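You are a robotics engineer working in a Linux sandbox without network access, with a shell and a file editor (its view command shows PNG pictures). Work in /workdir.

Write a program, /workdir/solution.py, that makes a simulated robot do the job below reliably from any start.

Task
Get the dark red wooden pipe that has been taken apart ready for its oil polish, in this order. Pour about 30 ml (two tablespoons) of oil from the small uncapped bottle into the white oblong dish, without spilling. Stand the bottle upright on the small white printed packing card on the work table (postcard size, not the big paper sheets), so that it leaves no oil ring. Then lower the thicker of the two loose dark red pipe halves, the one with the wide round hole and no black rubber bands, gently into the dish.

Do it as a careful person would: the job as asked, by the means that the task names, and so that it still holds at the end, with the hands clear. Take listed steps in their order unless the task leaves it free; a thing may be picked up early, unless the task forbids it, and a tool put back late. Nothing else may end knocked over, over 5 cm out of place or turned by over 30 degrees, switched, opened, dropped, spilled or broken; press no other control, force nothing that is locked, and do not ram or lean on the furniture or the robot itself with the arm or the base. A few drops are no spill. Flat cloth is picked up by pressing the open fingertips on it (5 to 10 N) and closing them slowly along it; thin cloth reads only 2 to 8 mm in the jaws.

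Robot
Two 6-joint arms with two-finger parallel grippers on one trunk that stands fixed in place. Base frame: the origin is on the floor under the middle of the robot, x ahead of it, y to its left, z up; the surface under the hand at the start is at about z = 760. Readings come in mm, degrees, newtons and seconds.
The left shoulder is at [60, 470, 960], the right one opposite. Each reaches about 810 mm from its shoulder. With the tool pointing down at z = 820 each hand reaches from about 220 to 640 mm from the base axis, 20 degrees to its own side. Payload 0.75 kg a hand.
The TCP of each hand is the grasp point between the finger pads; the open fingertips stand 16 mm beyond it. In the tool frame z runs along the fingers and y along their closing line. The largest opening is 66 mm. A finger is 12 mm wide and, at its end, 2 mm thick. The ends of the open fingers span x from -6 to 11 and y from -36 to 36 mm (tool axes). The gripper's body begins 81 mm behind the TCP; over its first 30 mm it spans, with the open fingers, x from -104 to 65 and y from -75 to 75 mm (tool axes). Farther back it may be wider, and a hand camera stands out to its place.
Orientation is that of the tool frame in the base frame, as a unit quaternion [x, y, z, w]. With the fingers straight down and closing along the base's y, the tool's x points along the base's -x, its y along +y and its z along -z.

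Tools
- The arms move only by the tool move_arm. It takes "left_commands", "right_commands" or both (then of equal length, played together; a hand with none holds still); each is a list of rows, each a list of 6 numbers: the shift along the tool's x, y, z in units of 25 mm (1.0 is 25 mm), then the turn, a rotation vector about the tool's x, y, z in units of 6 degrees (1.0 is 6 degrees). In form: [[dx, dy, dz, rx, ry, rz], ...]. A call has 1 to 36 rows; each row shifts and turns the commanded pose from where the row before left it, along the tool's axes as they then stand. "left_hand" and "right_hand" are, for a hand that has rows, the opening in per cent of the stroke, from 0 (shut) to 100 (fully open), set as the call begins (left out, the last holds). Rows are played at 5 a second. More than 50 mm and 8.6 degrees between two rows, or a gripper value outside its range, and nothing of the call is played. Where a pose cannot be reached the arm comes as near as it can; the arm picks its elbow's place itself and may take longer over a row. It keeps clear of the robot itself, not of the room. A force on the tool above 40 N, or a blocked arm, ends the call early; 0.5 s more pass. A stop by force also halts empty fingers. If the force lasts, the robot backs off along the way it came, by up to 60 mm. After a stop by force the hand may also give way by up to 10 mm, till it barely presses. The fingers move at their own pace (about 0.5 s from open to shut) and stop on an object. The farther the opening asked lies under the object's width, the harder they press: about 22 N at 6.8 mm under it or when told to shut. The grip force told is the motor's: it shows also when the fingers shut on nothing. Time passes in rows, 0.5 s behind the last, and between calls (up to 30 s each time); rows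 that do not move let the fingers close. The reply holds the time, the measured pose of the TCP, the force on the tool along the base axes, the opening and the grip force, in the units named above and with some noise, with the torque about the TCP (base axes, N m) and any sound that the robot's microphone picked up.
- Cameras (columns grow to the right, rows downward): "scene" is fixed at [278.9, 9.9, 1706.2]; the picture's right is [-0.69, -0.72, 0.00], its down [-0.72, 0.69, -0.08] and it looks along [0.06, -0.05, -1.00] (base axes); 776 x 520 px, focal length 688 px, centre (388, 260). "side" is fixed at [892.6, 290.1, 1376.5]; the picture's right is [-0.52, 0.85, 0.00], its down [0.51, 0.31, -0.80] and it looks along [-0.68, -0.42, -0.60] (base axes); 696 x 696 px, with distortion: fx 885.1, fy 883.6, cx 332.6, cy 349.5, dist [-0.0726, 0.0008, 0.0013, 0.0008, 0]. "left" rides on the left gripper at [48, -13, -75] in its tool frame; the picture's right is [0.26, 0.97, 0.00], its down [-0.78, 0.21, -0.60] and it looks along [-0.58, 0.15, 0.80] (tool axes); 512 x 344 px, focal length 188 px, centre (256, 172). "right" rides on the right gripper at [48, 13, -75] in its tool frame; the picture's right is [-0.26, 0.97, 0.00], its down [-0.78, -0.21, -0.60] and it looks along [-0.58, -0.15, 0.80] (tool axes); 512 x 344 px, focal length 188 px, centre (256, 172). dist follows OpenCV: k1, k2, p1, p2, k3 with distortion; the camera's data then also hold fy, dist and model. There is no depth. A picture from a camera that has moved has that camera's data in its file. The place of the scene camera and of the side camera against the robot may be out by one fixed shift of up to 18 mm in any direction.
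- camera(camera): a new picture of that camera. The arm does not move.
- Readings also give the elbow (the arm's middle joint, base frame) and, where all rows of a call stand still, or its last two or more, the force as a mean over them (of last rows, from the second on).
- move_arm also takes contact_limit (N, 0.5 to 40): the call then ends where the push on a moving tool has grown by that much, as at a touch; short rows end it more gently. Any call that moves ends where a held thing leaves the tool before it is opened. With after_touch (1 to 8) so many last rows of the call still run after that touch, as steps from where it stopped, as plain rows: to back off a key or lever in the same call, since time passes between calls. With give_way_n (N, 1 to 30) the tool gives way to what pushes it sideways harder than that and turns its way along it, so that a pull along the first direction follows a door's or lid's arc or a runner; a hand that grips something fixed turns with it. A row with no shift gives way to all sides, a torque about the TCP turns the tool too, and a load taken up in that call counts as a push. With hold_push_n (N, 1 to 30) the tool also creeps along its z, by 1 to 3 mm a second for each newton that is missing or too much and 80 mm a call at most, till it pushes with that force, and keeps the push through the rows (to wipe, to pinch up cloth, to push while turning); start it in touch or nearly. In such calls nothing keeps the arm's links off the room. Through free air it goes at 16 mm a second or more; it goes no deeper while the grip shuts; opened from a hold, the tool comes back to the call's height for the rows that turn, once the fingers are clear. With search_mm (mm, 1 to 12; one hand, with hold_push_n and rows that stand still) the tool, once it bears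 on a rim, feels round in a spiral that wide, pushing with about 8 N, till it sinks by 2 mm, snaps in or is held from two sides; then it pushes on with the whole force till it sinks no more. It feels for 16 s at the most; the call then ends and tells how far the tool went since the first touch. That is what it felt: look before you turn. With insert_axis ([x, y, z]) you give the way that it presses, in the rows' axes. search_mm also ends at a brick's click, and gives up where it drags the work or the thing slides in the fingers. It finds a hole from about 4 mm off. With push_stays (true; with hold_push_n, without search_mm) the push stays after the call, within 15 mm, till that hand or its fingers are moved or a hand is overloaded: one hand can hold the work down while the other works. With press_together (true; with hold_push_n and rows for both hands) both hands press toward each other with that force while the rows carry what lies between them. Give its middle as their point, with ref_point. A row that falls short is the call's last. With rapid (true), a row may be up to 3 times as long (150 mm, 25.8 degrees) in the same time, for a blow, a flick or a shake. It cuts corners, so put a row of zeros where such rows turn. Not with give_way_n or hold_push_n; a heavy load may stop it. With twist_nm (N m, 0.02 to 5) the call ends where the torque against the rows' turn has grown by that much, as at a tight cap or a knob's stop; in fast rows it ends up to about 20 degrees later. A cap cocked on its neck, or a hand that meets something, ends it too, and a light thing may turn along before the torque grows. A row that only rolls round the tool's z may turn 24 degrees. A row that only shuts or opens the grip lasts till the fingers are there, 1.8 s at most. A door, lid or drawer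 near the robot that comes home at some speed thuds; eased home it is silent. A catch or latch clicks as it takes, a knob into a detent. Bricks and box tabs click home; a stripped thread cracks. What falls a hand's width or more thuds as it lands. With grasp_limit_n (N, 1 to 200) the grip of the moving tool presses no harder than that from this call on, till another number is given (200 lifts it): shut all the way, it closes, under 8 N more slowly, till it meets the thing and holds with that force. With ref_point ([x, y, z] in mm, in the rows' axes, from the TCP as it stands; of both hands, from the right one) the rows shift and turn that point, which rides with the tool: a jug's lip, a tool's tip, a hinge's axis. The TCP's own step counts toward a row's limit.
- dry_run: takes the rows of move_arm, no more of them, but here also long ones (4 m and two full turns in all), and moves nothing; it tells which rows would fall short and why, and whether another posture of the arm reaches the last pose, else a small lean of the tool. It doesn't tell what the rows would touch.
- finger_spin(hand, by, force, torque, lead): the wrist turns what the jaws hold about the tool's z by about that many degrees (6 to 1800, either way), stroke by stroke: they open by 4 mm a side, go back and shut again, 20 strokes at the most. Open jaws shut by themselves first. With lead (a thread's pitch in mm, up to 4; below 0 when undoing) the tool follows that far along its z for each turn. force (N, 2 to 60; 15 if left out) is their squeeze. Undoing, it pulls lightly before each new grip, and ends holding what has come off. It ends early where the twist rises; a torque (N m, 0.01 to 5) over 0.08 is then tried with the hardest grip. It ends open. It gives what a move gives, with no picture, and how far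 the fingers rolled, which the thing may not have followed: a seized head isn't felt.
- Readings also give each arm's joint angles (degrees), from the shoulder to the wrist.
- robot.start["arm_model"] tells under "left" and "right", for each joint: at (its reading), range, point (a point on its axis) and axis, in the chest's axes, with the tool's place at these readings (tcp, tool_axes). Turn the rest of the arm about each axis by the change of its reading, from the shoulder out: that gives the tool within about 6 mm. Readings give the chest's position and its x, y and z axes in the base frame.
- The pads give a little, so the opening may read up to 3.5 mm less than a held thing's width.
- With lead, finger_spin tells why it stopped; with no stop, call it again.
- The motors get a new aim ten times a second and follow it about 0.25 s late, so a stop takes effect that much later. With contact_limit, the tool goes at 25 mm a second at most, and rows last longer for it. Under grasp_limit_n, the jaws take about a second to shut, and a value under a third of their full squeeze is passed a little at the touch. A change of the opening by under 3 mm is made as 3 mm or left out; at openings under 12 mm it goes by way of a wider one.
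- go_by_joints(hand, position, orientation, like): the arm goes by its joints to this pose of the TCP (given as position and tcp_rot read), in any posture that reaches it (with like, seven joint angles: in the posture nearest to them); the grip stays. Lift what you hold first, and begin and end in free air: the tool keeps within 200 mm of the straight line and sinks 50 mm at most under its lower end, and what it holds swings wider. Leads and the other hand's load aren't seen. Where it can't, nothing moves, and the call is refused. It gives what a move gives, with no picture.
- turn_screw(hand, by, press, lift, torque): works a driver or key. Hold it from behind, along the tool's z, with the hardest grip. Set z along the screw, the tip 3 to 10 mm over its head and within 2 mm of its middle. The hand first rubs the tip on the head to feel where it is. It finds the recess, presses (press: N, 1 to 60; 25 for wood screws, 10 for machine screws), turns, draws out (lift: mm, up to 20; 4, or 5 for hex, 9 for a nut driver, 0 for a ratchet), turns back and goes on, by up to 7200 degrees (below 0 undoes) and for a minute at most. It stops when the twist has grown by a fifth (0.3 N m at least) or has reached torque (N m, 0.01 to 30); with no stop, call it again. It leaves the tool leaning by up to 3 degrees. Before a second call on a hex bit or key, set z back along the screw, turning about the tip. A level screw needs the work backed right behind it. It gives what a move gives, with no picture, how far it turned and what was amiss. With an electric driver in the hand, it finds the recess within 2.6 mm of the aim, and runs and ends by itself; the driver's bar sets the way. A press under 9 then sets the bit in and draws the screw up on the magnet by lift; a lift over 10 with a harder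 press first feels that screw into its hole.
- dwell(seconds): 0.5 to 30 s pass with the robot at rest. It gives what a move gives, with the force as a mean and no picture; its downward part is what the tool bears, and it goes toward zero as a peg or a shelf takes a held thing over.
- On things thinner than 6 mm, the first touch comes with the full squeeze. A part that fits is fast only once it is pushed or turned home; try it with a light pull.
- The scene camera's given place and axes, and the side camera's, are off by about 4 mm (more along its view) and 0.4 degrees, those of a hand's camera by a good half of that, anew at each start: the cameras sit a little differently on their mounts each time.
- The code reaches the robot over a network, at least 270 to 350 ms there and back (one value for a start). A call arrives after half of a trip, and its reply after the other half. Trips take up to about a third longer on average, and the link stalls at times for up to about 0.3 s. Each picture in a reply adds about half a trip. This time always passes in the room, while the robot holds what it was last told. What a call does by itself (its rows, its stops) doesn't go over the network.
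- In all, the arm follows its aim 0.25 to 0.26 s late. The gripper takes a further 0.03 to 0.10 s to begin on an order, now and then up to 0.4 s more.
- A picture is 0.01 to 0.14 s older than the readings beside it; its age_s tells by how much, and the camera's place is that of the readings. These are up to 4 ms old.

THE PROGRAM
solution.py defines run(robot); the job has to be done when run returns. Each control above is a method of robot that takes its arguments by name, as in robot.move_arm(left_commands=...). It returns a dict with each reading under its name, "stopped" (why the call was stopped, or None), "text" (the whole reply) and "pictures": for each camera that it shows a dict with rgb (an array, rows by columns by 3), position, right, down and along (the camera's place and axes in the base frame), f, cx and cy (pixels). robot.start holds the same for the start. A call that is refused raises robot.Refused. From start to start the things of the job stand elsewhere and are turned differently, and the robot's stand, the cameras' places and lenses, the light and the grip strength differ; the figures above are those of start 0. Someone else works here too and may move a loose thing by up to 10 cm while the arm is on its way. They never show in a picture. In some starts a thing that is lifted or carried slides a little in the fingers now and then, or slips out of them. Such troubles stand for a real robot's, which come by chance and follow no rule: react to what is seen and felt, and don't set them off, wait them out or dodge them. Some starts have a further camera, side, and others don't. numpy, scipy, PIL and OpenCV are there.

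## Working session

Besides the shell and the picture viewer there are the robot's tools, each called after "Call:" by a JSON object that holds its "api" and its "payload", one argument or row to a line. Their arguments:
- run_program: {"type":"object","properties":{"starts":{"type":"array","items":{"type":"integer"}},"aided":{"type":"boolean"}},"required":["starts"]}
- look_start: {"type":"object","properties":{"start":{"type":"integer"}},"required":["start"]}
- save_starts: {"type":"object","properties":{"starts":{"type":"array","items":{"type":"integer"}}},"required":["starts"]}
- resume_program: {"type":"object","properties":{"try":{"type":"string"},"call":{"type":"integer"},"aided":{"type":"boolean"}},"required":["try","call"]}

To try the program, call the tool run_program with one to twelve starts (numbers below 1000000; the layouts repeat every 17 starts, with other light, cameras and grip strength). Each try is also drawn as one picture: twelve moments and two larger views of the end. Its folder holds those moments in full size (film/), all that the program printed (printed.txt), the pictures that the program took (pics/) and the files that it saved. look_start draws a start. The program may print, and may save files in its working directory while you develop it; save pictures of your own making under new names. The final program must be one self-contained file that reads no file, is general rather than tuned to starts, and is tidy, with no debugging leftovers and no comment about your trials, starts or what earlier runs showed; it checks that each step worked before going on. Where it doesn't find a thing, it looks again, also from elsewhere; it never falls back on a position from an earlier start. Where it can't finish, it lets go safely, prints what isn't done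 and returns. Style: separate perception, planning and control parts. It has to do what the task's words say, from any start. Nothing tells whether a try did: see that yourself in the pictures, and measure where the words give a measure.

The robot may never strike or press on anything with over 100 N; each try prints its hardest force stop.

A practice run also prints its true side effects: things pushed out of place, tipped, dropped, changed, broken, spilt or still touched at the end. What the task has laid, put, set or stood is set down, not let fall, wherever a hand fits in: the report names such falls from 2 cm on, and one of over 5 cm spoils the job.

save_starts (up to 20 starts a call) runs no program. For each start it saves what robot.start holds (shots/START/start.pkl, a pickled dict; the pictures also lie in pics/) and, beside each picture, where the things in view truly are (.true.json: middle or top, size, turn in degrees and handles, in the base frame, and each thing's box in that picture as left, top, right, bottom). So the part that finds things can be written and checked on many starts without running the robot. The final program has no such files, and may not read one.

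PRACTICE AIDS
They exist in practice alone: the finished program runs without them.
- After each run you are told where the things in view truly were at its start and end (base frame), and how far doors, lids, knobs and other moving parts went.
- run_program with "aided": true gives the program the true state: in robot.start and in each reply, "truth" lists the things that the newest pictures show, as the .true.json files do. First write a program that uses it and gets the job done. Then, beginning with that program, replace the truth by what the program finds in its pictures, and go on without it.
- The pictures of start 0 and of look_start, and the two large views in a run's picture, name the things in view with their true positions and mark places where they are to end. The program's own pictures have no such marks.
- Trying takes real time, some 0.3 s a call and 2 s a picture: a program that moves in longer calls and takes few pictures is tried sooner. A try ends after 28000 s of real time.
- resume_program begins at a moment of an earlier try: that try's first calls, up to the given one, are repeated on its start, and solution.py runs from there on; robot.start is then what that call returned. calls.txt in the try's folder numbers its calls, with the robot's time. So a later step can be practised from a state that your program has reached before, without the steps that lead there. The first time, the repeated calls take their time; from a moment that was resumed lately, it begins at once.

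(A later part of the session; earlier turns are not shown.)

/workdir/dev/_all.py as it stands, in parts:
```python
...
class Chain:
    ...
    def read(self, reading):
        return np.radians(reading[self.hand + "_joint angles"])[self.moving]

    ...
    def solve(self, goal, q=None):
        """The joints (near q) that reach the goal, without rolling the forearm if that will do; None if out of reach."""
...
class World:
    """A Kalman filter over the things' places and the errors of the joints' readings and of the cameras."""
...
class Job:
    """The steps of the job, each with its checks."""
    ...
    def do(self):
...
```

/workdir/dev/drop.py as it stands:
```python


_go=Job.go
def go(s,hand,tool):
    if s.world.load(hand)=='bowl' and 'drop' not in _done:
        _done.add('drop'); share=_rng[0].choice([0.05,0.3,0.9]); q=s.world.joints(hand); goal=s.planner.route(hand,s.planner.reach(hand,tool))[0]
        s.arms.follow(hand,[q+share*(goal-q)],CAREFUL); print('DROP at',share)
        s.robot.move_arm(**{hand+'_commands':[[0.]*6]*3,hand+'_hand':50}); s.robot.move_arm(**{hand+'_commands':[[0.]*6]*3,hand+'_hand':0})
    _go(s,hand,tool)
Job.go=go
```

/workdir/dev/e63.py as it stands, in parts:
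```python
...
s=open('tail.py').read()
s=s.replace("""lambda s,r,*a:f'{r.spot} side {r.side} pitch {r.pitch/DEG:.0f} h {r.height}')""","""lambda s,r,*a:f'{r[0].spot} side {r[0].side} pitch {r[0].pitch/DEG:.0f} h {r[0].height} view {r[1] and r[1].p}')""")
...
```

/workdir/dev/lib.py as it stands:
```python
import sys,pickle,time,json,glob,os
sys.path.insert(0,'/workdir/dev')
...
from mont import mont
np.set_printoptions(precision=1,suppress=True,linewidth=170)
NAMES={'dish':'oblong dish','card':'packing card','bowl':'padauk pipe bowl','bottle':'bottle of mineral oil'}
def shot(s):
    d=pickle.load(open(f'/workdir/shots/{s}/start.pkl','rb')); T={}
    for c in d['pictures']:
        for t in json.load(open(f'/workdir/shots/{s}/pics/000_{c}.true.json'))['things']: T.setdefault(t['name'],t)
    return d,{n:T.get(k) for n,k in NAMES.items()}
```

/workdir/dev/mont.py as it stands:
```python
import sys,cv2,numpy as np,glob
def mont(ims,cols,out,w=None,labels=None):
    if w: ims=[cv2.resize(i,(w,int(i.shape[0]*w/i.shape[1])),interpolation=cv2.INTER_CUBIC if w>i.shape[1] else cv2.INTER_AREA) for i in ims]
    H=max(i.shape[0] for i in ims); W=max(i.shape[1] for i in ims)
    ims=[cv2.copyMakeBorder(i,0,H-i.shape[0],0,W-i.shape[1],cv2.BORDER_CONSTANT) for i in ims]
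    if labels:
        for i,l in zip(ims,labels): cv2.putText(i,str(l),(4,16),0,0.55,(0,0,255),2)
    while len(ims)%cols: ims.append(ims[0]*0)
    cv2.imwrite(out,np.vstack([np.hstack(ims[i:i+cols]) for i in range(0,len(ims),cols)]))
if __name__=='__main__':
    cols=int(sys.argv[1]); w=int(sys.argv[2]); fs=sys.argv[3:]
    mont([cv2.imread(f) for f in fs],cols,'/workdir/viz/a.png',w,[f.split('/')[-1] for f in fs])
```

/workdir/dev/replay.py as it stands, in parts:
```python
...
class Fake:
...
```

```bash
cd /workdir && cat runs/028_start326/printed.txt | head -40; grep -v "^oil\|^nudge\|^roll\|^amounts\|^watch" runs/028_start326/dbg.txt | cut -c1-170 | awk '/bowl_grip/{f=1} f' | head -130
```

```text
SHOVE bottle [-40.  45.] 10
Trying again, as the bottle is not seen where it was.
SHOVE dish1 [ 12. -22.] -5
Trying again, as the dish is not seen where it was.
The dish holds about 31 ml of oil.
SHOVE card [-60.  -5.] -6
Trying again, as the card is not seen where it was.
SHOVE bowl [-19. -57.] -15
Trying again, as the bowl is not seen where it was.
DROP at 0.9
Trying again, as the bowl slipped out of the fingers.
Trying again, as the bowl slid in the fingers.
Trying again, as the bowl slid in the fingers.
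Trying again, as the bowl slid in the fingers.
Trying again, as the bowl slid in the fingers.
Trying again, as the bowl slid in the fingers.
Stopped, as the bowl slid in the fingers. Not done: lower the pipe bowl into the dish.
bowl_grip: left z [  0.   0. -10.] gap 7 [2.5s]
bowl_grip: left z [  0.   0. -10.] gap 7 [8.5s]
follow: 1 l t=283.9 p=[338.9  -1.5 141.7] lack=[-0.  -4.2  2.5] 0.3d q=[ 59.  44.  53.   0.  84. -45.] F=[-11.9, 20.8, -0.6] w=66.0
observe: #142 scene bowl. dish+[482.   62.8] card+[ 510.1 -158.3] bottle+[ 512.7 -157.3] z=760.2
observe: #143 left bowlX dish+[481.6  62.4] card. bottle. off=[ 0.1 -0.5  0.2 -1.3  2.3 -1.2] z=760.2
observe: #144 right bowlX dish. card. bottle. off=[-1.3 -0.2 -0.   3.5  1.9 -1.8] z=760.2
follow: 1 r t=291.8 p=[ 213.8 -167.5  233.7] lack=[ 0.3 -0.7  2.2] 0.8d q=[ 63. -22. 131.  -1.  36.  46.] F=[6.6, 10.3, 2.7] w=65.7
observe: #146 right bowlX dish. card. bottle+[ 512.4 -157.6] off=[-1.2 -0.2  0.   3.6  2.1 -2. ] z=760.2 [1.7s]
follow: 1 r t=297.1 p=[ 337.  -396.4  296.6] lack=[ 0.4 -2.2  2.2] 0.8d q=[ 14. -14. 106.   1.  88.   0.] F=[-9.8, -3.1, -7.9] w=65.7
follow: 1 l t=301.5 p=[343.9 398.2 298.1] lack=[-3.9  1.2  2.1] 1.0d q=[ 14. -13. 104.   1.  88.  -1.] F=[12.6, -4.8, 3.8] w=66.0
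observe: #149 scene dish+[481.6  62.4] card+[ 509.8 -158.6] bottle+[ 512.4 -157.6] z=760.2
discover: bowl scene True
observe: #151 scene dish+[481.5  62.4] card+[ 509.8 -158.6] bottle+[ 512.4 -157.6] bowl+[355.   42.3] z=760.2
bowl_grip: left z [  0.   0. -10.] gap 7 [2.6s]
follow: 1 l t=311.3 p=[354.3  53.4 143.4] lack=[ 0.6 -2.   0.8] 0.2d q=[ 55.  35.  69.  -0.  77. -35.] F=[-12.2, 16.7, -0.1] w=66.0
observe: #153 scene dish+[481.6  62.4] card+[ 509.8 -158.6] bottle+[ 512.4 -157.6] bowl. z=760.2
observe: #154 left dish. card+[ 509.6 -158.5] bottle+[ 512.3 -157.5] bowl+[354.6  42.4] off=[-0.2 -0.5  0.2 -1.1  2.1 -1.7] z=760.2
follow: 3 l t=315.9 p=[355.8  51.1  82.7] lack=[-1.2  0.3  1.4] 0.4d q=[ 55.  39.  73.  -0.  68. -35.] F=[2.4, -4.7, 5.4] w=66.0
grip: left 47.0 w=47.0 g=0.1
observe: #157 scene dish+[481.4  62.5] card+[ 509.6 -158.5] bottle+[ 512.3 -157.5] bowl. z=760.2
observe: #158 left dish. card+[ 509.5 -158.5] bottle. bowl+[354.5  42.3] off=[-0.3 -0.4  0.3 -0.9  2.  -2. ] z=760.1
follow: 2 l t=322.0 p=[354.9  51.7  36.5] lack=[-0.4 -0.3  2. ] 0.3d q=[ 55.  43.  75.   0.  62. -35.] F=[3.7, -3.4, 5.4] w=47.0
observe: #160 scene dish+[481.3  62.5] card+[ 509.5 -158.5] bottle+[ 512.2 -157.5] bowl. z=760.1
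observe: #161 left dish. card. bottle. bowl+[354.4  42.5] off=[-0.3 -0.5  0.3 -1.   2.2 -2.1] z=760.0
grip: left 0 w=25.5 g=20.7
follow: #164 bowl True slide=[-0.2 -1.5 -0.2] [ 0.4  0.5 -0. ]
observe: #164 left dish. card. bottle. off=[-0.2 -0.5  0.4 -1.   2.2 -2. ] z=759.9
follow: 3 l t=331.6 p=[353.8  51.5  72.5] lack=[0.1 0.5 1.9] 0.2d q=[ 55.  40.  74.  -0.  67. -35.] F=[-1.7, 2.2, -8.3] w=25.5
follow: #166 bowl True slide=[-0.3 -1.4 -0.3] [ 0.4  0.5 -0.1]
observe: #166 left dish. card. bottle. off=[-0.2 -0.5  0.3 -1.   2.1 -1.8] z=759.9
follow: 1 l t=344.8 p=[473.4 111.8  75. ] lack=[-0.3  2.6  2.1] 0.2d q=[  41.   47.   59.   -0.   74. -156.] F=[-16.3, 12.5, 0.7] w=25.5
grip: left 47.0 w=46.7 g=0.1
follow: 5 l t=356.5 p=[486.  119.9 196.3] lack=[-0.7  1.4  0.8] 0.3d q=[  39.   45.   41.    0.   95. -170.] F=[-23.9, 19.4, -7.4] w=46.7
follow: 1 l t=363.4 p=[340.6 399.8 298.6] lack=[-0.6 -0.4  1.3] 1.1d q=[ 14. -13. 104.   1.  89.  -1.] F=[12.7, -4.4, 6.6] w=46.7
observe: #175 scene dish+[481.2  62.7] card+[ 509.5 -158.3] bottle+[ 512.2 -157.3] z=759.9
discover: bowl scene True
observe: #177 scene dish+[481.2  62.7] card+[ 509.5 -158.4] bottle+[ 512.2 -157.3] bowl+[466.5 111.6] z=759.9
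bowl_grip: left z [  0.   0. -10.] gap -7
grip: left 66.0 w=65.7 g=0.0
follow: 1 l t=374.1 p=[479.2 109.  142.9] lack=[ 0.7 -1.4  1. ] 0.8d q=[41. 46. 49.  0. 86. 24.] F=[-19.0, 17.9, -1.6] w=65.7
observe: #180 scene dish+[481.3  62.7] card+[ 509.5 -158.4] bottle+[ 512.2 -157.3] bowl. z=759.9
observe: #181 left dish+[481.5  62.4] card. bottle. bowl+[467.  111.3] off=[-0.1 -0.3  0.3 -1.1  1.7 -1.7] z=759.8
follow: 3 l t=378.5 p=[480.3 108.1  83.8] lack=[ 0.1 -0.8 -0. ] 0.6d q=[41. 49. 55.  0. 77. 24.] F=[4.6, -3.7, 6.1] w=65.7
grip: left 47.0 w=46.7 g=0.1
observe: #184 scene dish+[481.5  62.4] card+[ 509.7 -158.7] bottle+[ 512.4 -157.6] bowl. z=759.8
observe: #185 left dish+[481.6  62.2] card. bottle. bowl+[467.3 111.2] off=[-0.1 -0.2  0.3 -1.1  1.6 -1.5] z=759.8
follow: 2 l t=384.6 p=[481.3 107.   36.9] lack=[-0.6  0.2  1.3] 0.5d q=[41. 53. 57.  0. 71. 24.] F=[4.3, -4.1, 5.0] w=46.7
observe: #187 scene dish+[481.6  62.2] card+[ 509.8 -158.9] bottle+[ 512.5 -157.8] bowl. z=759.8
observe: #188 left dish+[481.5  62.2] card. bottle. bowl+[467.2 111.2] off=[-0.1 -0.3  0.2 -1.   1.6 -1.1] z=759.8
grip: left 0 w=25.0 g=21.1
follow: #192 bowl True slide=[-1.5 -0.6 -4.7] [-0.  -9.6 -0.2]
observe: #192 left dish+[481.5  62.2] card. bottle. off=[-0.2 -0.3  0.3 -1.   1.6 -1.1] z=759.8
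follow: 3 l t=395.9 p=[481.6 106.5  69.6] lack=[-0.3  1.1  3. ] 0.7d q=[41. 50. 55.  0. 75. 24.] F=[-1.4, 1.9, -8.7] w=25.0
follow: #194 bowl True slide=[-1.6 -0.6 -4.7] [-0.2 -9.6 -0.4]
observe: #194 left dish+[481.4  62.2] card+[ 509.6 -158.8] bottle. off=[-0.1 -0.2  0.3 -1.2  1.6 -1.7] z=759.8
follow: 1 l t=399.6 p=[478.5 108.2  67.3] lack=[0.4 0.4 1.3] 0.5d q=[39. 59. 39.  4. 92. 22.] F=[-23.9, 18.9, 0.6] w=25.0
follow: #196 bowl True slide=[-1.5 -0.7 -4.8] [-0.1 -9.7 -0.3]
observe: #196 left dish+[481.5  62.1] card+[ 509.7 -158.9] bottle. off=[-0.1 -0.2  0.3 -1.2  1.7 -1.7] z=759.8
follow: #198 bowl True slide=[-1.6 -0.6 -4.7] [-0.2 -9.7 -0.4]
observe: #198 left dish+[481.6  62.1] card. bottle. off=[-0.2 -0.2  0.2 -1.1  1.7 -1.5] z=759.8
grip: left 47.0 w=47.0 g=0.0
follow: 3 l t=421.7 p=[487.9 103.2  81.7] lack=[-0.1  3.   1.7] 0.5d q=[39. 62. 30.  4. 97. 21.] F=[-15.5, 12.1, 0.4] w=47.0
follow: 1 l t=425.7 p=[340.4 395.2 298.9] lack=[-0.4  4.2  0.9] 0.9d q=[ 14. -13. 104.   1.  89.  -0.] F=[12.5, -3.5, 6.6] w=47.0
observe: #209 scene dish+[481.9  62.1] card+[ 510.  -158.9] bottle+[ 512.7 -157.9] bowl+[465.8 110.7] z=759.8
observe: #210 scene dish+[481.9  62.1] card+[ 510. -159.] bottle+[ 512.7 -157.9] bowl+[465.8 110.7] z=759.8
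bowl_grip: left z [  0.   0. -10.] gap -7
grip: left 66.0 w=66.0 g=0.1
follow: 1 l t=434.2 p=[479.9 106.4 143.1] lack=[-0.8  0.3  0.7] 0.5d q=[41. 46. 48.  0. 86. 24.] F=[-20.2, 17.9, -1.8] w=66.0
observe: #213 scene dish+[481.9  62.1] card+[ 510. -159.] bottle+[ 512.7 -157.9] bowl. z=759.8
observe: #214 left dish+[481.9  62. ] card. bottle. bowl+[466.1 110.6] off=[-0.1 -0.2  0.2 -1.2  1.7 -1.8] z=759.8
follow: 3 l t=438.4 p=[479.8 106.6  83.4] lack=[-0.3  0.   0.5] 0.7d q=[41. 49. 54.  0. 77. 24.] F=[4.7, -4.2, 5.2] w=66.0
grip: left 47.0 w=47.0 g=0.1
observe: #217 scene dish+[481.9  62. ] card+[ 510.1 -159. ] bottle+[ 512.8 -157.9] bowl. z=759.8
observe: #218 left dish+[482.  62.] card. bottle. bowl+[466.3 110.6] off=[-0.1 -0.2  0.2 -1.1  1.6 -1.6] z=759.8
follow: 2 l t=444.4 p=[479.7 105.8  37.5] lack=[0.1 0.8 0.7] 0.6d q=[41. 53. 57.  0. 72. 24.] F=[4.2, -4.7, 5.0] w=47.0
observe: #220 scene dish+[482.  62.] card+[ 510.1 -159. ] bottle+[ 512.8 -157.9] bowl. z=759.8
observe: #221 left dish+[481.9  62. ] card. bottle. bowl+[466.3 110.7] off=[-0.1 -0.3  0.1 -1.1  1.6 -1.2] z=759.9
grip: left 0 w=25.0 g=20.7
follow: #224 bowl True slide=[-0.8 -0.5 -4.3] [-0.1 -9.7 -0.2]
observe: #224 left dish+[481.9  62. ] card. bottle. off=[-0.2 -0.3  0.2 -1.1  1.6 -1.2] z=759.8
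follow: 3 l t=454.2 p=[478.6 108.   70.5] lack=[ 0.5 -0.   3.6] 0.3d q=[41. 49. 57.  0. 74. 24.] F=[-1.6, 2.9, -8.5] w=25.0
follow: #226 bowl True slide=[-0.9 -0.4 -4.3] [-0.3 -9.9 -0.4]
observe: #226 left dish+[481.8  62. ] card+[ 510. -159.] bottle. off=[-0.  -0.2  0.1 -1.3  1.6 -1.7] z=759.8
follow: 1 l t=458.1 p=[477.2 106.6  67.6] lack=[0.3 1.6 2.5] 0.6d q=[39. 59. 38.  5. 92. 22.] F=[-25.8, 21.1, -0.6] w=25.0
follow: #228 bowl True slide=[-0.9 -0.4 -4.3] [ -0.3 -10.   -0.5]
observe: #228 left dish+[481.7  62.1] card+[ 510.  -158.9] bottle. off=[-0.1 -0.2  0.2 -1.3  1.6 -1.7] z=759.8
follow: #230 bowl True slide=[-0.9 -0.4 -4.3] [ -0.2 -10.1  -0.3]
observe: #230 left dish+[481.8  62. ] card. bottle. off=[-0.1 -0.2  0.1 -1.3  1.5 -2.2] z=759.9
grip: left 47.0 w=46.3 g=0.1
follow: 3 l t=479.8 p=[486.4  99.5  79.6] lack=[-0.3  3.   1.9] 0.6d q=[39. 62. 29.  5. 97. 22.] F=[-25.5, 20.1, -1.3] w=47.0
follow: 1 l t=483.8 p=[340.3 399.7 296.5] lack=[-0.3 -0.3  3.4] 1.2d q=[ 13. -13. 105.   1.  89.  -1.] F=[12.4, -4.0, 6.0] w=47.0
observe: #241 scene dishX card+[ 509.8 -159.7] bottle+[ 512.5 -158.6] bowl+[466.5 115.5] z=759.9
discover: dish scene True
observe: #243 scene card+[ 509.8 -159.7] bottle+[ 512.5 -158.6] bowl+[466.5 115.5] dish+[482.   67.1] z=759.9
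bowl_grip: left z [  0.   0. -10.] gap -7
grip: left 66.0 w=66.0 g=0.1
follow: 1 l t=494.6 p=[481.9 110.2 140.2] lack=[-2.3  0.4  3.7] 0.6d q=[40. 46. 49.  0. 85. 20.] F=[-19.9, 17.4, -2.1] w=66.0
observe: #246 scene card+[ 509.8 -159.8] bottle+[ 512.5 -158.6] bowl. dish+[482.1  67. ] z=759.9
observe: #247 left card. bottle. bowl+[466.8 115.4] dish+[481.9  67. ] off=[-0.  -0.2  0.1 -1.1  1.8 -1.7] z=760.0
follow: 3 l t=498.8 p=[481.6 109.3  83.5] lack=[-1.6  1.2  0.4] 0.4d q=[40. 49. 55.  0. 77. 20.] F=[5.6, -4.5, 5.3] w=66.0
grip: left 47.0 w=47.0 g=0.0
observe: #250 scene card+[ 509.8 -159.8] bottle+[ 512.5 -158.6] bowl. dish+[482.  67.] z=760.0
observe: #251 left card. bottle. bowl+[467.  115.4] dish+[481.9  67. ] off=[-0.1 -0.2  0.2 -0.9  1.7 -1.5] z=759.9
follow: 2 l t=505.2 p=[479.8 110.2  37. ] lack=[0.3 0.3 1.4] 0.5d q=[40. 52. 58.  1. 71. 20.] F=[5.4, -4.4, 4.7] w=47.0
observe: #253 scene card+[ 509.8 -159.8] bottle+[ 512.5 -158.6] bowl. dish+[481.9  66.9] z=759.9
observe: #254 left card. bottle. bowl+[467.  115.4] dish+[481.9  66.9] off=[-0.1 -0.2  0.1 -0.8  1.7 -1.2] z=759.9
grip: left 0 w=25.2 g=21.2
follow: #257 bowl True slide=[-1.4 -1.2 -4. ] [ 0.2 -9.6  1.6]
observe: #257 left card. bottle. dish+[481.8  66.9] off=[-0.1 -0.2  0.1 -0.8  1.6 -1.2] z=759.9
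follow: 3 l t=514.8 p=[479.5 109.1  68.4] lack=[-0.3  0.6  3.5] 0.6d q=[41. 49. 57.  0. 74. 20.] F=[-1.5, 2.0, -8.2] w=25.2
follow: #259 bowl True slide=[-1.2 -1.2 -4.1] [  0.5 -10.    1.8]
observe: #259 left card+[ 509.7 -159.8] bottle. dish+[481.8  66.9] off=[ 0.1 -0.1  0.  -1.2  1.7 -1.4] z=759.9
follow: 1 l t=518.8 p=[479.1 110.1  67.2] lack=[-1.4  1.6  1.3] 0.5d q=[39. 59. 38.  4. 93. 20.] F=[-25.3, 21.2, -1.1] w=25.1
follow: #261 bowl True slide=[-1.2 -1.2 -4.2] [  0.8 -10.3   2. ]
observe: #261 left card+[ 509.6 -159.6] bottle. dish+[481.6  67.1] off=[ 0.1 -0.2  0.1 -1.1  1.7 -1.2] z=759.9
follow: #263 bowl True slide=[-1.1 -1.1 -4.2] [  1.  -10.3   2. ]
observe: #263 left card. bottle. dish+[481.6  67. ] off=[ 0.  -0.2  0.1 -1.1  1.6 -1.3] z=760.0
grip: left 47.0 w=46.3 g=0.0
follow: 3 l t=537.6 p=[489.5 109.1  75.5] lack=[0.1 0.7 6. ] 0.8d q=[ 39.  66.  23.   3. 102.  20.] F=[-19.1, 15.2, -1.0] w=47.1
follow: 1 l t=541.5 p=[340.6 395.8 295.2] lack=[-0.6  3.6  4.7] 1.2d q=[ 14. -13. 105.   1.  88.  -0.] F=[12.8, -3.8, 6.4] w=47.1
observe: #274 scene card+[ 509.8 -159.4] bottle+[ 512.5 -158.3] dishX bowl+[465.8 112.5] z=760.0
discover: dish scene True
observe: #276 scene card+[ 509.8 -159.4] bottle+[ 512.5 -158.3] bowl+[465.8 112.5] dish+[482.1  64.7] z=760.0
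bowl_grip: left z [  0.   0. -10.] gap -7
grip: left 66.0 w=66.0 g=0.0
follow: 1 l t=552.2 p=[480.3 106.2 139.9] lack=[-1.1  2.4  4. ] 0.4d q=[41. 46. 49.  0. 85. 25.] F=[-21.8, 18.5, -3.4] w=66.0
observe: #279 scene card+[ 509.8 -159.4] bottle+[ 512.5 -158.2] bowl. dish+[482.1  64.7] z=760.0
observe: #280 left card. bottle+[ 512.5 -158.3] bowl+[466.  112.4] dish+[481.9  64.6] off=[-0.  -0.3  0.2 -1.1  1.7 -1.6] z=760.0
follow: 3 l t=556.5 p=[479.4 107.1  83.6] lack=[0.1 1.5 0.4] 0.5d q=[41. 49. 55.  0. 77. 25.] F=[5.3, -3.0, 5.8] w=66.0
grip: left 47.0 w=47.0 g=0.0
```

```bash
cd /workdir && cat dev/t15.py dev/t40.py dev/replay.py; ls runs/028_start326
```

```text
from replay import *
run=sys.argv[1]; want=list(map(int,sys.argv[2:]))
st,rec=records(run)
ims=[]
for n in want:
    m,k,r=rec[n-1]; ims.append(cv2.resize(np.ascontiguousarray(r['pictures'][k['camera']]['rgb'][:,:,::-1]),None,fx=2,fy=2,interpolation=cv2.INTER_CUBIC))
mont(ims,2,'/workdir/viz/a.png',900,want)
from replay import *
run=sys.argv[1]; box=list(map(int,sys.argv[2].split(','))); want=list(map(int,sys.argv[3:]))
st,rec=records(run)
ims=[]
for n in want:
    m,k,r=rec[n-1]; im=np.ascontiguousarray(r['pictures'][k['camera']]['rgb'][box[1]:box[3],box[0]:box[2],::-1])
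    s=600/im.shape[1]
    ims.append(cv2.resize(im,None,fx=s,fy=s,interpolation=cv2.INTER_CUBIC))
mont(ims,3,'/workdir/viz/a.png',600,want)
"""replay a recorded run; draws the fit of the pictures whose call numbers are given"""
from lib import *
import lib
exec(open('/workdir/dev/tail.py').read().split('def run(robot)')[0])
class End(BaseException): pass
class Fake:
    class Refused(Exception): pass
    def __init__(s,run,stop=1e9):
        s.start,s.rec=pickle.load(open(glob.glob(f'/workdir/runs/{run}*/log.pkl')[0],'rb')); s.log=[]; s.stop=stop
    def __getattr__(s,n):
        def f(**k):
            if len(s.log)>=min(s.stop,len(s.rec)): raise End()
            m,kk,r=s.rec[len(s.log)]
            if m!=n or k.get('camera')!=kk.get('camera'): print('DIVERGED at',len(s.log)+1,n,k.get('camera'),'vs',m,kk.get('camera')); raise End()
            s.log.append(0); return r
        return f
def overlay(w,pic,rgb,z=2,names=None):
    im=cv2.resize(np.ascontiguousarray(rgb[:,:,::-1]),None,fx=z,fy=z,interpolation=cv2.INTER_CUBIC); eye=w.eye(pic)
    for n in names or SHAPES:
        if not w.knows(n): continue
        pose=w.pose(n); hid=pic.shadow(eye,w.screens(pic.camera,n))
        for e in SHAPES[n](pose.inverse().apply(eye.p)):
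            e=e._replace(points=pose.apply(e.points),along=e.along@pose.R.T,outward=e.outward@pose.R.T); px=pic.project(eye,e.points)
            nr,sc,s,pl=pic.edge_peaks(eye,e,3); ok=((s>.25)&(np.abs(pl)<1.3*np.maximum(1,.7*sc)[:,None])).any(1)
            for u,g,h in zip(px,ok,pic.sample(hid,px)):
                if h==h: cv2.circle(im,tuple(np.rint((u+.5)*z*8-4).astype(int)),9,(255,120,0) if h>.5 else (0,200,0) if g else (0,0,255),-1,cv2.LINE_AA,3)
    return im
def records(run): return pickle.load(open(glob.glob(f'/workdir/runs/{run}*/log.pkl')[0],'rb'))
if __name__=='__main__':
    want=list(map(int,sys.argv[2:])); f=Fake(sys.argv[1],max(want)); ims={}
    instrument(open('/tmp/replay.txt','w')); old=World.observe
    def observe(s,p,names,**k):
        r=old(s,p,names,**k)
        if getattr(p,'n',0) in want: ims[p.n]=overlay(s,p,f.rec[p.n-1][2]['pictures'][p.camera]['rgb'])
        return r
    World.observe=observe
    try: Job(f).do()
    except End: pass
    mont(list(ims.values()),2,'/workdir/viz/a.png',900,list(ims))
calls.txt
dbg.txt
film
film.png
log.pkl
pics
printed.txt
solution.py
```

```bash
cd /workdir/dev && python3 t15.py 028_start326 177 188 192 194 && cp ../viz/a.png ../viz/b.png && python3 t15.py 028_start333 117 121 && grep -v "^oil\|^nudge\|^roll\|^amounts\|^watch" ../runs/028_start333/dbg.txt | cut -c1-190 | tail -32; cat ../runs/028_start333/printed.txt
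```

```text
follow: 1 l t=217.3 p=[340.6 403.9 297.1] lack=[ 0.4 -3.8  3.3] 2.0d q=[ 14. -13. 105.  -0.  89.  -3.] F=[13.4, -3.9, 3.3] w=66.0
follow: #123 bottle True slide=[ 0.1  0.2 -0.5] [-0.1 -1.  -0. ]
observe: #123 right bowl. card. dish. off=[ 0.1 -0.6  0.5  1.1 -1.5 -1.7] z=760.3
follow: #125 bottle True slide=[ 0.3  0.2 -0.1] [-0.1 -0.5 -0. ]
observe: #125 right bowl. card+[ 468.1 -131.5] dish. off=[ 0.  -0.4  0.8  1.1 -1.2 -1.8] z=760.3
grip: right 66.0 w=65.8 g=0.1
follow: 5 r t=240.9 p=[ 406.3 -182.8  123. ] lack=[-0.4 -0.9 -1.7] 0.7d q=[ 40.  13. 137.   0. -30.  -0.] F=[9.8, 6.6, -10.4] w=65.8
follow: 1 r t=246.0 p=[ 340.7 -398.7  298.5] lack=[-0.7 -0.8  1.8] 0.8d q=[ 14. -13. 105.   1.  89.  -1.] F=[-0.2, 1.0, -10.5] w=65.8
observe: #137 scene bowl+[308.9  92.6] cardX dish+[449.1 116.7] bottle+[ 471.1 -129.3] z=760.3 [1.6s]
discover: card scene False
follow: 1 l t=253.1 p=[351.1 124.8 282.5] lack=[ 0.7 -2.2  0.4] 0.8d q=[50. 12. 79. -0. 80. -0.] F=[-8.9, 12.8, -5.3] w=66.0
discover: card left False
follow: 1 l t=257.4 p=[297.7 185.9 239. ] lack=[0.9 0.1 1.7] 0.7d q=[ 50. -13. 120.   0.  45.  -0.] F=[9.0, -10.8, 2.7] w=66.0
discover: card left False
follow: 1 l t=261.3 p=[291.4 270.1 282.1] lack=[1.1 0.6 0.8] 0.2d q=[ 41. -16. 111.   0.  75.  -0.] F=[-0.2, -1.7, -9.3] w=66.0
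discover: card left False
follow: 1 l t=265.3 p=[227.9 324.2 238.7] lack=[1.8 0.4 2. ] 0.9d q=[ 41. -44. 142.   0.  55.  -0.] F=[5.5, -8.3, 5.3] w=66.0
discover: card left False
follow: 1 l t=270.5 p=[369.   28.1 237.1] lack=[ 1.2 -1.8  3.6] 0.5d q=[55. 18. 81.  0. 53. -0.] F=[-8.4, 13.8, -1.8] w=66.0
discover: card left False
follow: 1 l t=275.8 p=[340.6 398.3 297. ] lack=[-0.6  1.2  3.3] 0.8d q=[ 14. -13. 105.   1.  89.  -1.] F=[13.1, -4.2, 3.5] w=66.0
follow: 1 r t=278.9 p=[ 351.9 -126.2  282.7] lack=[ 2.2  3.7 -0.4] 0.6d q=[50. 11. 79.  0. 80.  0.] F=[-10.6, -13.4, -6.0] w=65.8
discover: card right False [1.6s]
follow: 1 r t=283.8 p=[ 300.9 -187.8  239.4] lack=[-0.3  2.1  1.2] 0.5d q=[ 50. -13. 120.  -0.  45.  -0.] F=[10.5, 10.9, 3.6] w=65.8
discover: card right False
follow: 1 r t=288.1 p=[ 294.2 -271.1  279.8] lack=[0.5 0.2 2.5] 0.4d q=[ 40. -16. 112.   0.  75.  -0.] F=[-0.5, 0.4, -10.2] w=65.8
discover: card right False
follow: 1 r t=292.3 p=[ 232.1 -325.1  237.6] lack=[-0.5  0.7  3. ] 0.3d q=[ 40. -44. 142.   1.  54.  -1.] F=[5.5, 8.3, 6.2] w=65.8
discover: card right False [1.5s]
follow: 1 r t=297.8 p=[371.9 -29.  235.7] lack=[0.4 3.1 4.8] 0.6d q=[55. 19. 81. -0. 53.  0.] F=[-9.3, -15.1, -2.6] w=65.8
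discover: card right False
follow: 1 r t=303.8 p=[ 339.7 -397.9  299.1] lack=[ 0.3 -1.6  1.2] 0.8d q=[ 14. -13. 105.   1.  89.  -0.] F=[13.6, 3.9, 5.0] w=65.8
SHOVE bottle [ 1. 25.] 3
Trying again, as the bottle is not seen where it was.
SHOVE dish1 [-6. 15.] -14
Trying again, as the dish is not seen where it was.
The dish holds about 30 ml of oil.
SHOVE card [  2. -25.] 4
Stopped, as the card is nowhere to be seen standing on the table. Not done: stand the bottle on the card; lower the pipe bowl into the dish.
```

View /workdir/viz/b.png

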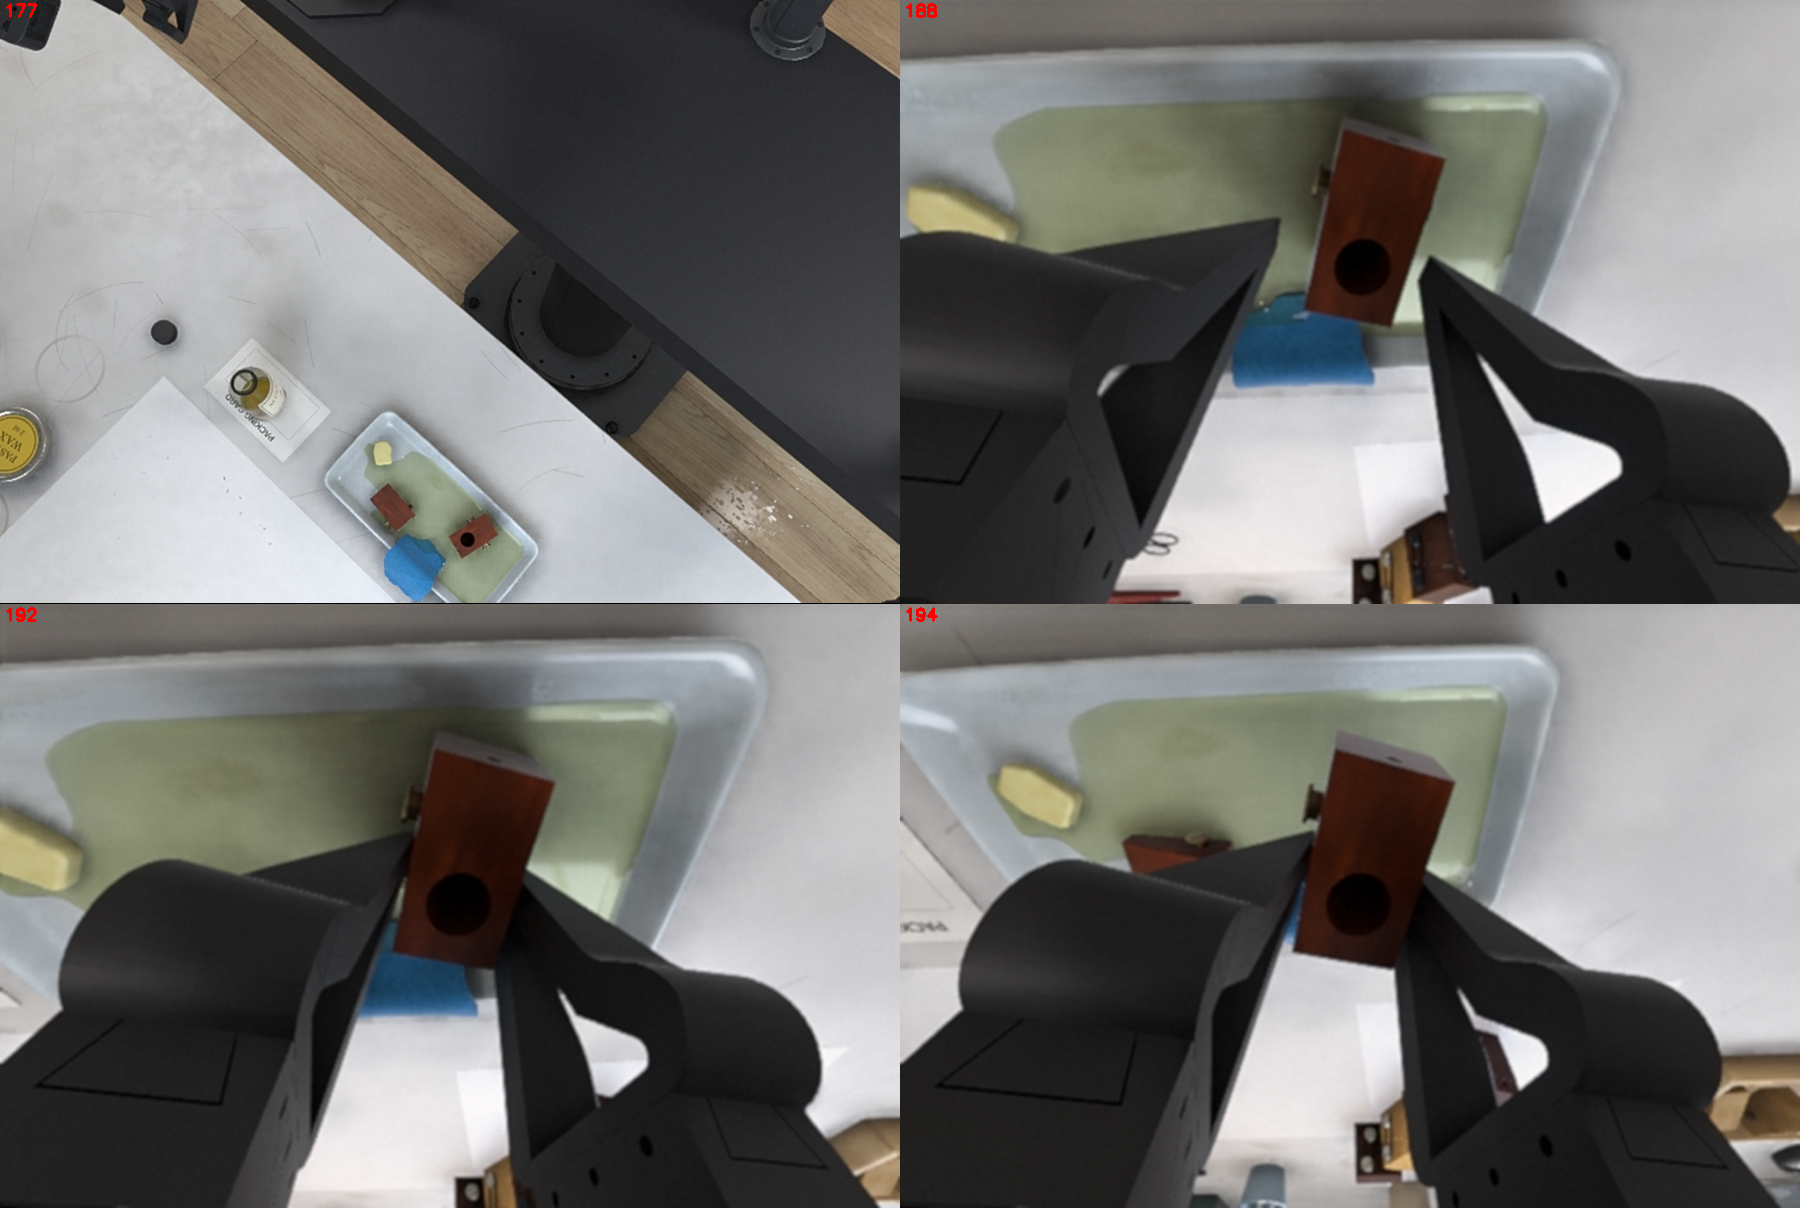

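```bash
cd /workdir/dev && python3 replay.py 028_start333 117 118 121 125 137; grep -v "^oil\|^nudge\|^roll\|^amounts\|^watch" ../runs/028_start333/dbg.txt | cut -c1-190 | grep -B8 -A8 "#117"
```

```text
DIVERGED at 22 camera right vs move_arm None
follow: 4 r t=186.7 p=[457.2  57.  107.2] lack=[0.4 2.3 4.6] 0.8d q=[53. 42. 83. -1. -3.  1.] F=[9.8, 12.0, -10.2] w=42.8
follow: #111 bottle True slide=[ 0.3 -0.3 -0. ] [ 0.1 -0.9 -0.6]
observe: #111 right bowl. card. dish. off=[ 0.2 -0.6  0.4  1.2 -1.5 -1.7] z=760.5
follow: 5 l t=194.2 p=[329.1 231.5 227.1] lack=[-0.1 -0.6  2.9] 0.2d q=[ 42. -17. 129.  -0.  35. -45.] F=[1.8, -1.8, -10.2] w=66.0
follow: 1 l t=198.1 p=[339.5 398.4 299.2] lack=[0.5 1.1 1.3] 0.7d q=[ 14. -13. 105.   1.  89.  -1.] F=[-11.7, 1.8, -8.5] w=66.0
follow: 1 r t=201.6 p=[ 464.6 -102.6  100.3] lack=[ 3.3 -1.5  3.3] 0.9d q=[ 42.  27. 114.  -1. -20.   1.] F=[11.6, 11.8, -8.7] w=42.8
observe: #115 scene dish+[448.7 117.3] z=760.5
follow: 1 r t=203.9 p=[ 468.2 -127.4  101.1] lack=[ 2.  -1.7  2.5] 0.5d q=[ 40.  25. 118.  -0. -22.   1.] F=[9.2, 9.2, -10.3] w=42.8
observe: #117 scene bowl+[308.4  93.1] card. dish+[448.7 117.3] z=760.5
follow: #118 bottle True slide=[-0.   0.2 -0.5] [-0.1 -1.6 -0.1]
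observe: #118 right bowl. card. dish. off=[ 0.2 -0.6  0.4  1.1 -1.5 -1.7] z=760.5
observe: #119 left bowl+[308.8  92.3] card. dish. off=[ 0.1  0.2 -0.5 -1.2  1.5 -1.4] z=760.5
follow: 1 l t=212.0 p=[388.    4.4 176.7] lack=[ 0.9 -1.   2.7] 0.9d q=[ 55.  24.  87.   0.  35. -45.] F=[-7.4, 9.6, 2.0] w=66.0
observe: #121 left bowl. card+[ 467.9 -131.7] dish. off=[ 0.  -0.  -0.7  0.9  1.   0.6] z=760.3
follow: 1 l t=217.3 p=[340.6 403.9 297.1] lack=[ 0.4 -3.8  3.3] 2.0d q=[ 14. -13. 105.  -0.  89.  -3.] F=[13.4, -3.9, 3.3] w=66.0
follow: #123 bottle True slide=[ 0.1  0.2 -0.5] [-0.1 -1.  -0. ]
observe: #123 right bowl. card. dish. off=[ 0.1 -0.6  0.5  1.1 -1.5 -1.7] z=760.3Traceback (most recent call last):
  File "/workdir/dev/replay.py", line 39, in <module>
    mont(list(ims.values()),2,'/workdir/viz/a.png',900,list(ims))
    ~~~~^^^^^^^^^^^^^^^^^^^^^^^^^^^^^^^^^^^^^^^^^^^^^^^^^^^^^^^^^
  File "/workdir/dev/mont.py", line 4, in mont
    H=max(i.shape[0] for i in ims); W=max(i.shape[1] for i in ims)
ValueError: max() iterable argument is empty
```

View /workdir/viz/a.png

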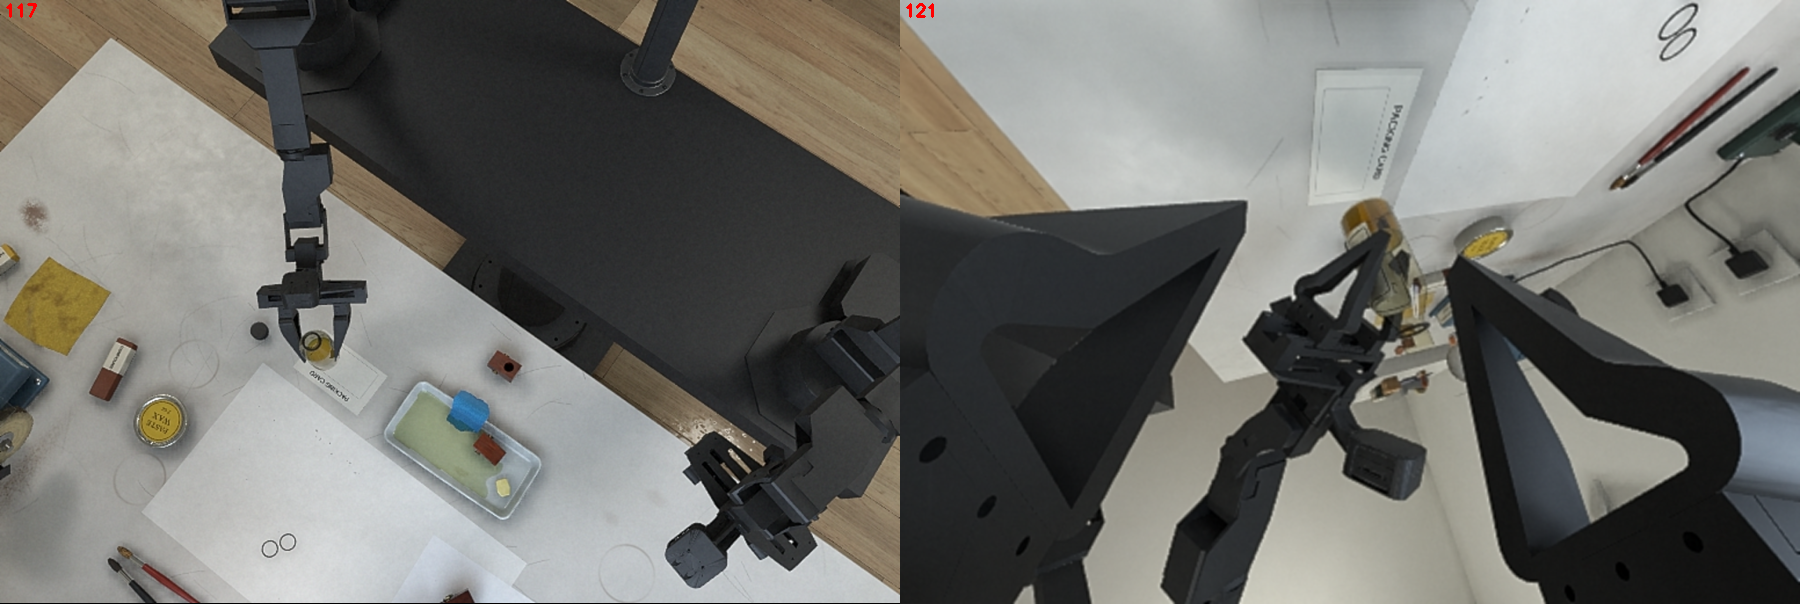

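```bash
cd /workdir/dev && cat lib.py | head -30; nproc; cat > t60.py <<'E'
from replay import *
import sys
run=sys.argv[1]
f=Fake(run); out=[]
old=World.observe
def observe(s,p,names,**k):
    x0,c0=s.x.copy(),s.cov.copy()
    r=old(s,p,names,**k)
    d=s.x-x0; m=np.sqrt(d@np.linalg.solve(c0,d))
    if m>0: out.append((round(m,1),len(f.log),p.camera,''.join(n[:2]+{True:'+',False:'X',None:'.'}[v] for n,v in r.items())))
    return r
World.observe=observe
extra=sys.argv[2:]
for e in extra: exec(open(e).read())
import io,contextlib
with contextlib.redirect_stdout(io.StringIO()) as b:
    try: Job(f).do()
    except (End,Failure): pass
print(run,len(f.log),len(f.rec),'DIV' in b.getvalue(),len(out),'median',np.median([o[0] for o in out]),sorted(out,reverse=True)[:5])
E
ls ../runs | grep "^018\|^024\|^027"
```

```text
import sys,pickle,time,json,glob,os
sys.path.insert(0,'/workdir/dev')
exec(compile(''.join(open(f).read() for f in sorted(glob.glob(os.environ.get('SRC','/workdir/src')+'/[a-d]_*.py'))),'/workdir/dev/_all.py','exec'))
open('/workdir/dev/_all.py','w').write(''.join(open(f).read() for f in sorted(glob.glob(os.environ.get('SRC','/workdir/src')+'/[a-d]_*.py'))))
from mont import mont
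np.set_printoptions(precision=1,suppress=True,linewidth=170)
NAMES={'dish':'oblong dish','card':'packing card','bowl':'padauk pipe bowl','bottle':'bottle of mineral oil'}
def shot(s):
    d=pickle.load(open(f'/workdir/shots/{s}/start.pkl','rb')); T={}
    for c in d['pictures']:
        for t in json.load(open(f'/workdir/shots/{s}/pics/000_{c}.true.json'))['things']: T.setdefault(t['name'],t)
    return d,{n:T.get(k) for n,k in NAMES.items()}
2
018_start238
018_start241
018_start242
018_start244
018_start246
018_start247
018_start248
018_start249
018_start250
018_start251
018_start254
018_start256
024_start241
024_start262
024_start266
024_start270
027_start307
027_start308
027_start314
027_start321
```

```bash
cd /workdir/dev && (for r in 024_start241 024_start262 024_start266 024_start270; do SRC=/tmp/src_025 python3 t60.py $r; done; python3 t60.py 028_start333 inject.py drop.py) 2>&1 | cut -c1-330 & (cd /workdir/dev; for r in 018_start238 018_start242 018_start244 018_start246 018_start247; do SRC=/tmp/src_018 python3 t60.py $r; done) 2>&1 | cut -c1-330; wait
```

```text
024_start241 51 179 True 18 median 1.25 [(np.float64(2.7), 14, 'right', 'bo+bo+di+ca+'), (np.float64(2.2), 50, 'scene', 'bo+di+ca+bo+'), (np.float64(2.1), 28, 'right', 'bo+bo+di.ca.'), (np.float64(2.0), 22, 'right', 'bo+bo+di.ca+'), (np.float64(1.9), 9, 'left', 'bo+bo+di+ca+')]
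024_start262 143 143 False 34 median 0.6499999999999999 [(np.float64(2.9), 9, 'left', 'bo+bo+di+ca+'), (np.float64(2.6), 14, 'right', 'bo+bo+di+ca+'), (np.float64(1.9), 28, 'right', 'bo+bo+di.ca.'), (np.float64(1.8), 11, 'left', 'bo+bo+di+ca.'), (np.float64(1.7), 35, 'left', 'bo+di+ca.')]
024_start266 148 148 False 31 median 0.7 [(np.float64(2.8), 9, 'left', 'bo+bo+di+ca+'), (np.float64(2.0), 11, 'left', 'bo+bo+di.ca+'), (np.float64(1.6), 130, 'left', 'di.ca+bo.'), (np.float64(1.6), 28, 'right', 'bo+bo.di.ca.'), (np.float64(1.6), 14, 'right', 'bo+bo+di+ca+')]
024_start270 113 149 True 18 median 0.75 [(np.float64(2.4), 14, 'right', 'bo+bo+di+ca+'), (np.float64(2.4), 9, 'left', 'bo+bo+di+ca+'), (np.float64(1.4), 22, 'right', 'bo+bo+di.ca+'), (np.float64(1.4), 16, 'right', 'bo+bo+di.ca+'), (np.float64(1.0), 25, 'right', 'bo+bo+di.ca+')]
028_start333 160 160 False 27 median 0.6 [(np.float64(4.1), 121, 'left', 'bo.ca+di.'), (np.float64(1.8), 14, 'right', 'bo+bo+di+ca+'), (np.float64(1.8), 9, 'left', 'bo+bo+di+ca+'), (np.float64(1.7), 29, 'right', 'bo+di.ca+bo+'), (np.float64(1.5), 125, 'right', 'bo.ca+di.')]
018_start238 164 164 False 36 median 0.7 [(np.float64(3.1), 107, 'right', 'bo.di+ca.'), (np.float64(2.5), 14, 'right', 'bo+bo+di+ca+'), (np.float64(2.1), 114, 'right', 'bo.di+ca.'), (np.float64(2.1), 9, 'left', 'bo+bo+di+ca+'), (np.float64(1.9), 126, 'scene', 'bo+di+ca+bo+')]
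018_start242 178 178 False 29 median 0.5 [(np.float64(3.0), 14, 'right', 'bo+bo+di+ca+'), (np.float64(1.9), 11, 'left', 'bo+bo+di+ca+'), (np.float64(1.7), 16, 'right', 'bo+bo.di.ca+'), (np.float64(1.6), 131, 'right', 'bo.di+ca.'), (np.float64(1.6), 28, 'right', 'bo+bo+di.ca.')]
018_start244 165 165 False 28 median 0.75 [(np.float64(2.1), 9, 'left', 'bo+bo+di+ca+'), (np.float64(1.7), 22, 'right', 'bo+bo+di.ca+'), (np.float64(1.7), 16, 'right', 'bo+bo.di.ca+'), (np.float64(1.6), 14, 'right', 'bo+bo+di+ca+'), (np.float64(1.5), 35, 'left', 'bo+di+ca.')]
018_start246 161 161 False 27 median 0.6 [(np.float64(2.4), 9, 'left', 'bo+bo+di+ca+'), (np.float64(2.0), 11, 'left', 'bo+bo+di+ca+'), (np.float64(1.6), 14, 'right', 'bo+bo+di+ca+'), (np.float64(1.4), 35, 'left', 'bo+di+ca.'), (np.float64(1.4), 16, 'right', 'bo+bo+di+ca+')]
018_start247 176 176 False 35 median 0.4 [(np.float64(2.0), 9, 'left', 'bo+bo+di+ca+'), (np.float64(1.9), 16, 'right', 'bo+bo.di.ca+'), (np.float64(1.8), 14, 'right', 'bo+bo+di+ca+'), (np.float64(1.8), 11, 'left', 'bo.bo+di+ca+'), (np.float64(1.3), 22, 'right', 'bo+bo+di.ca+')]
```

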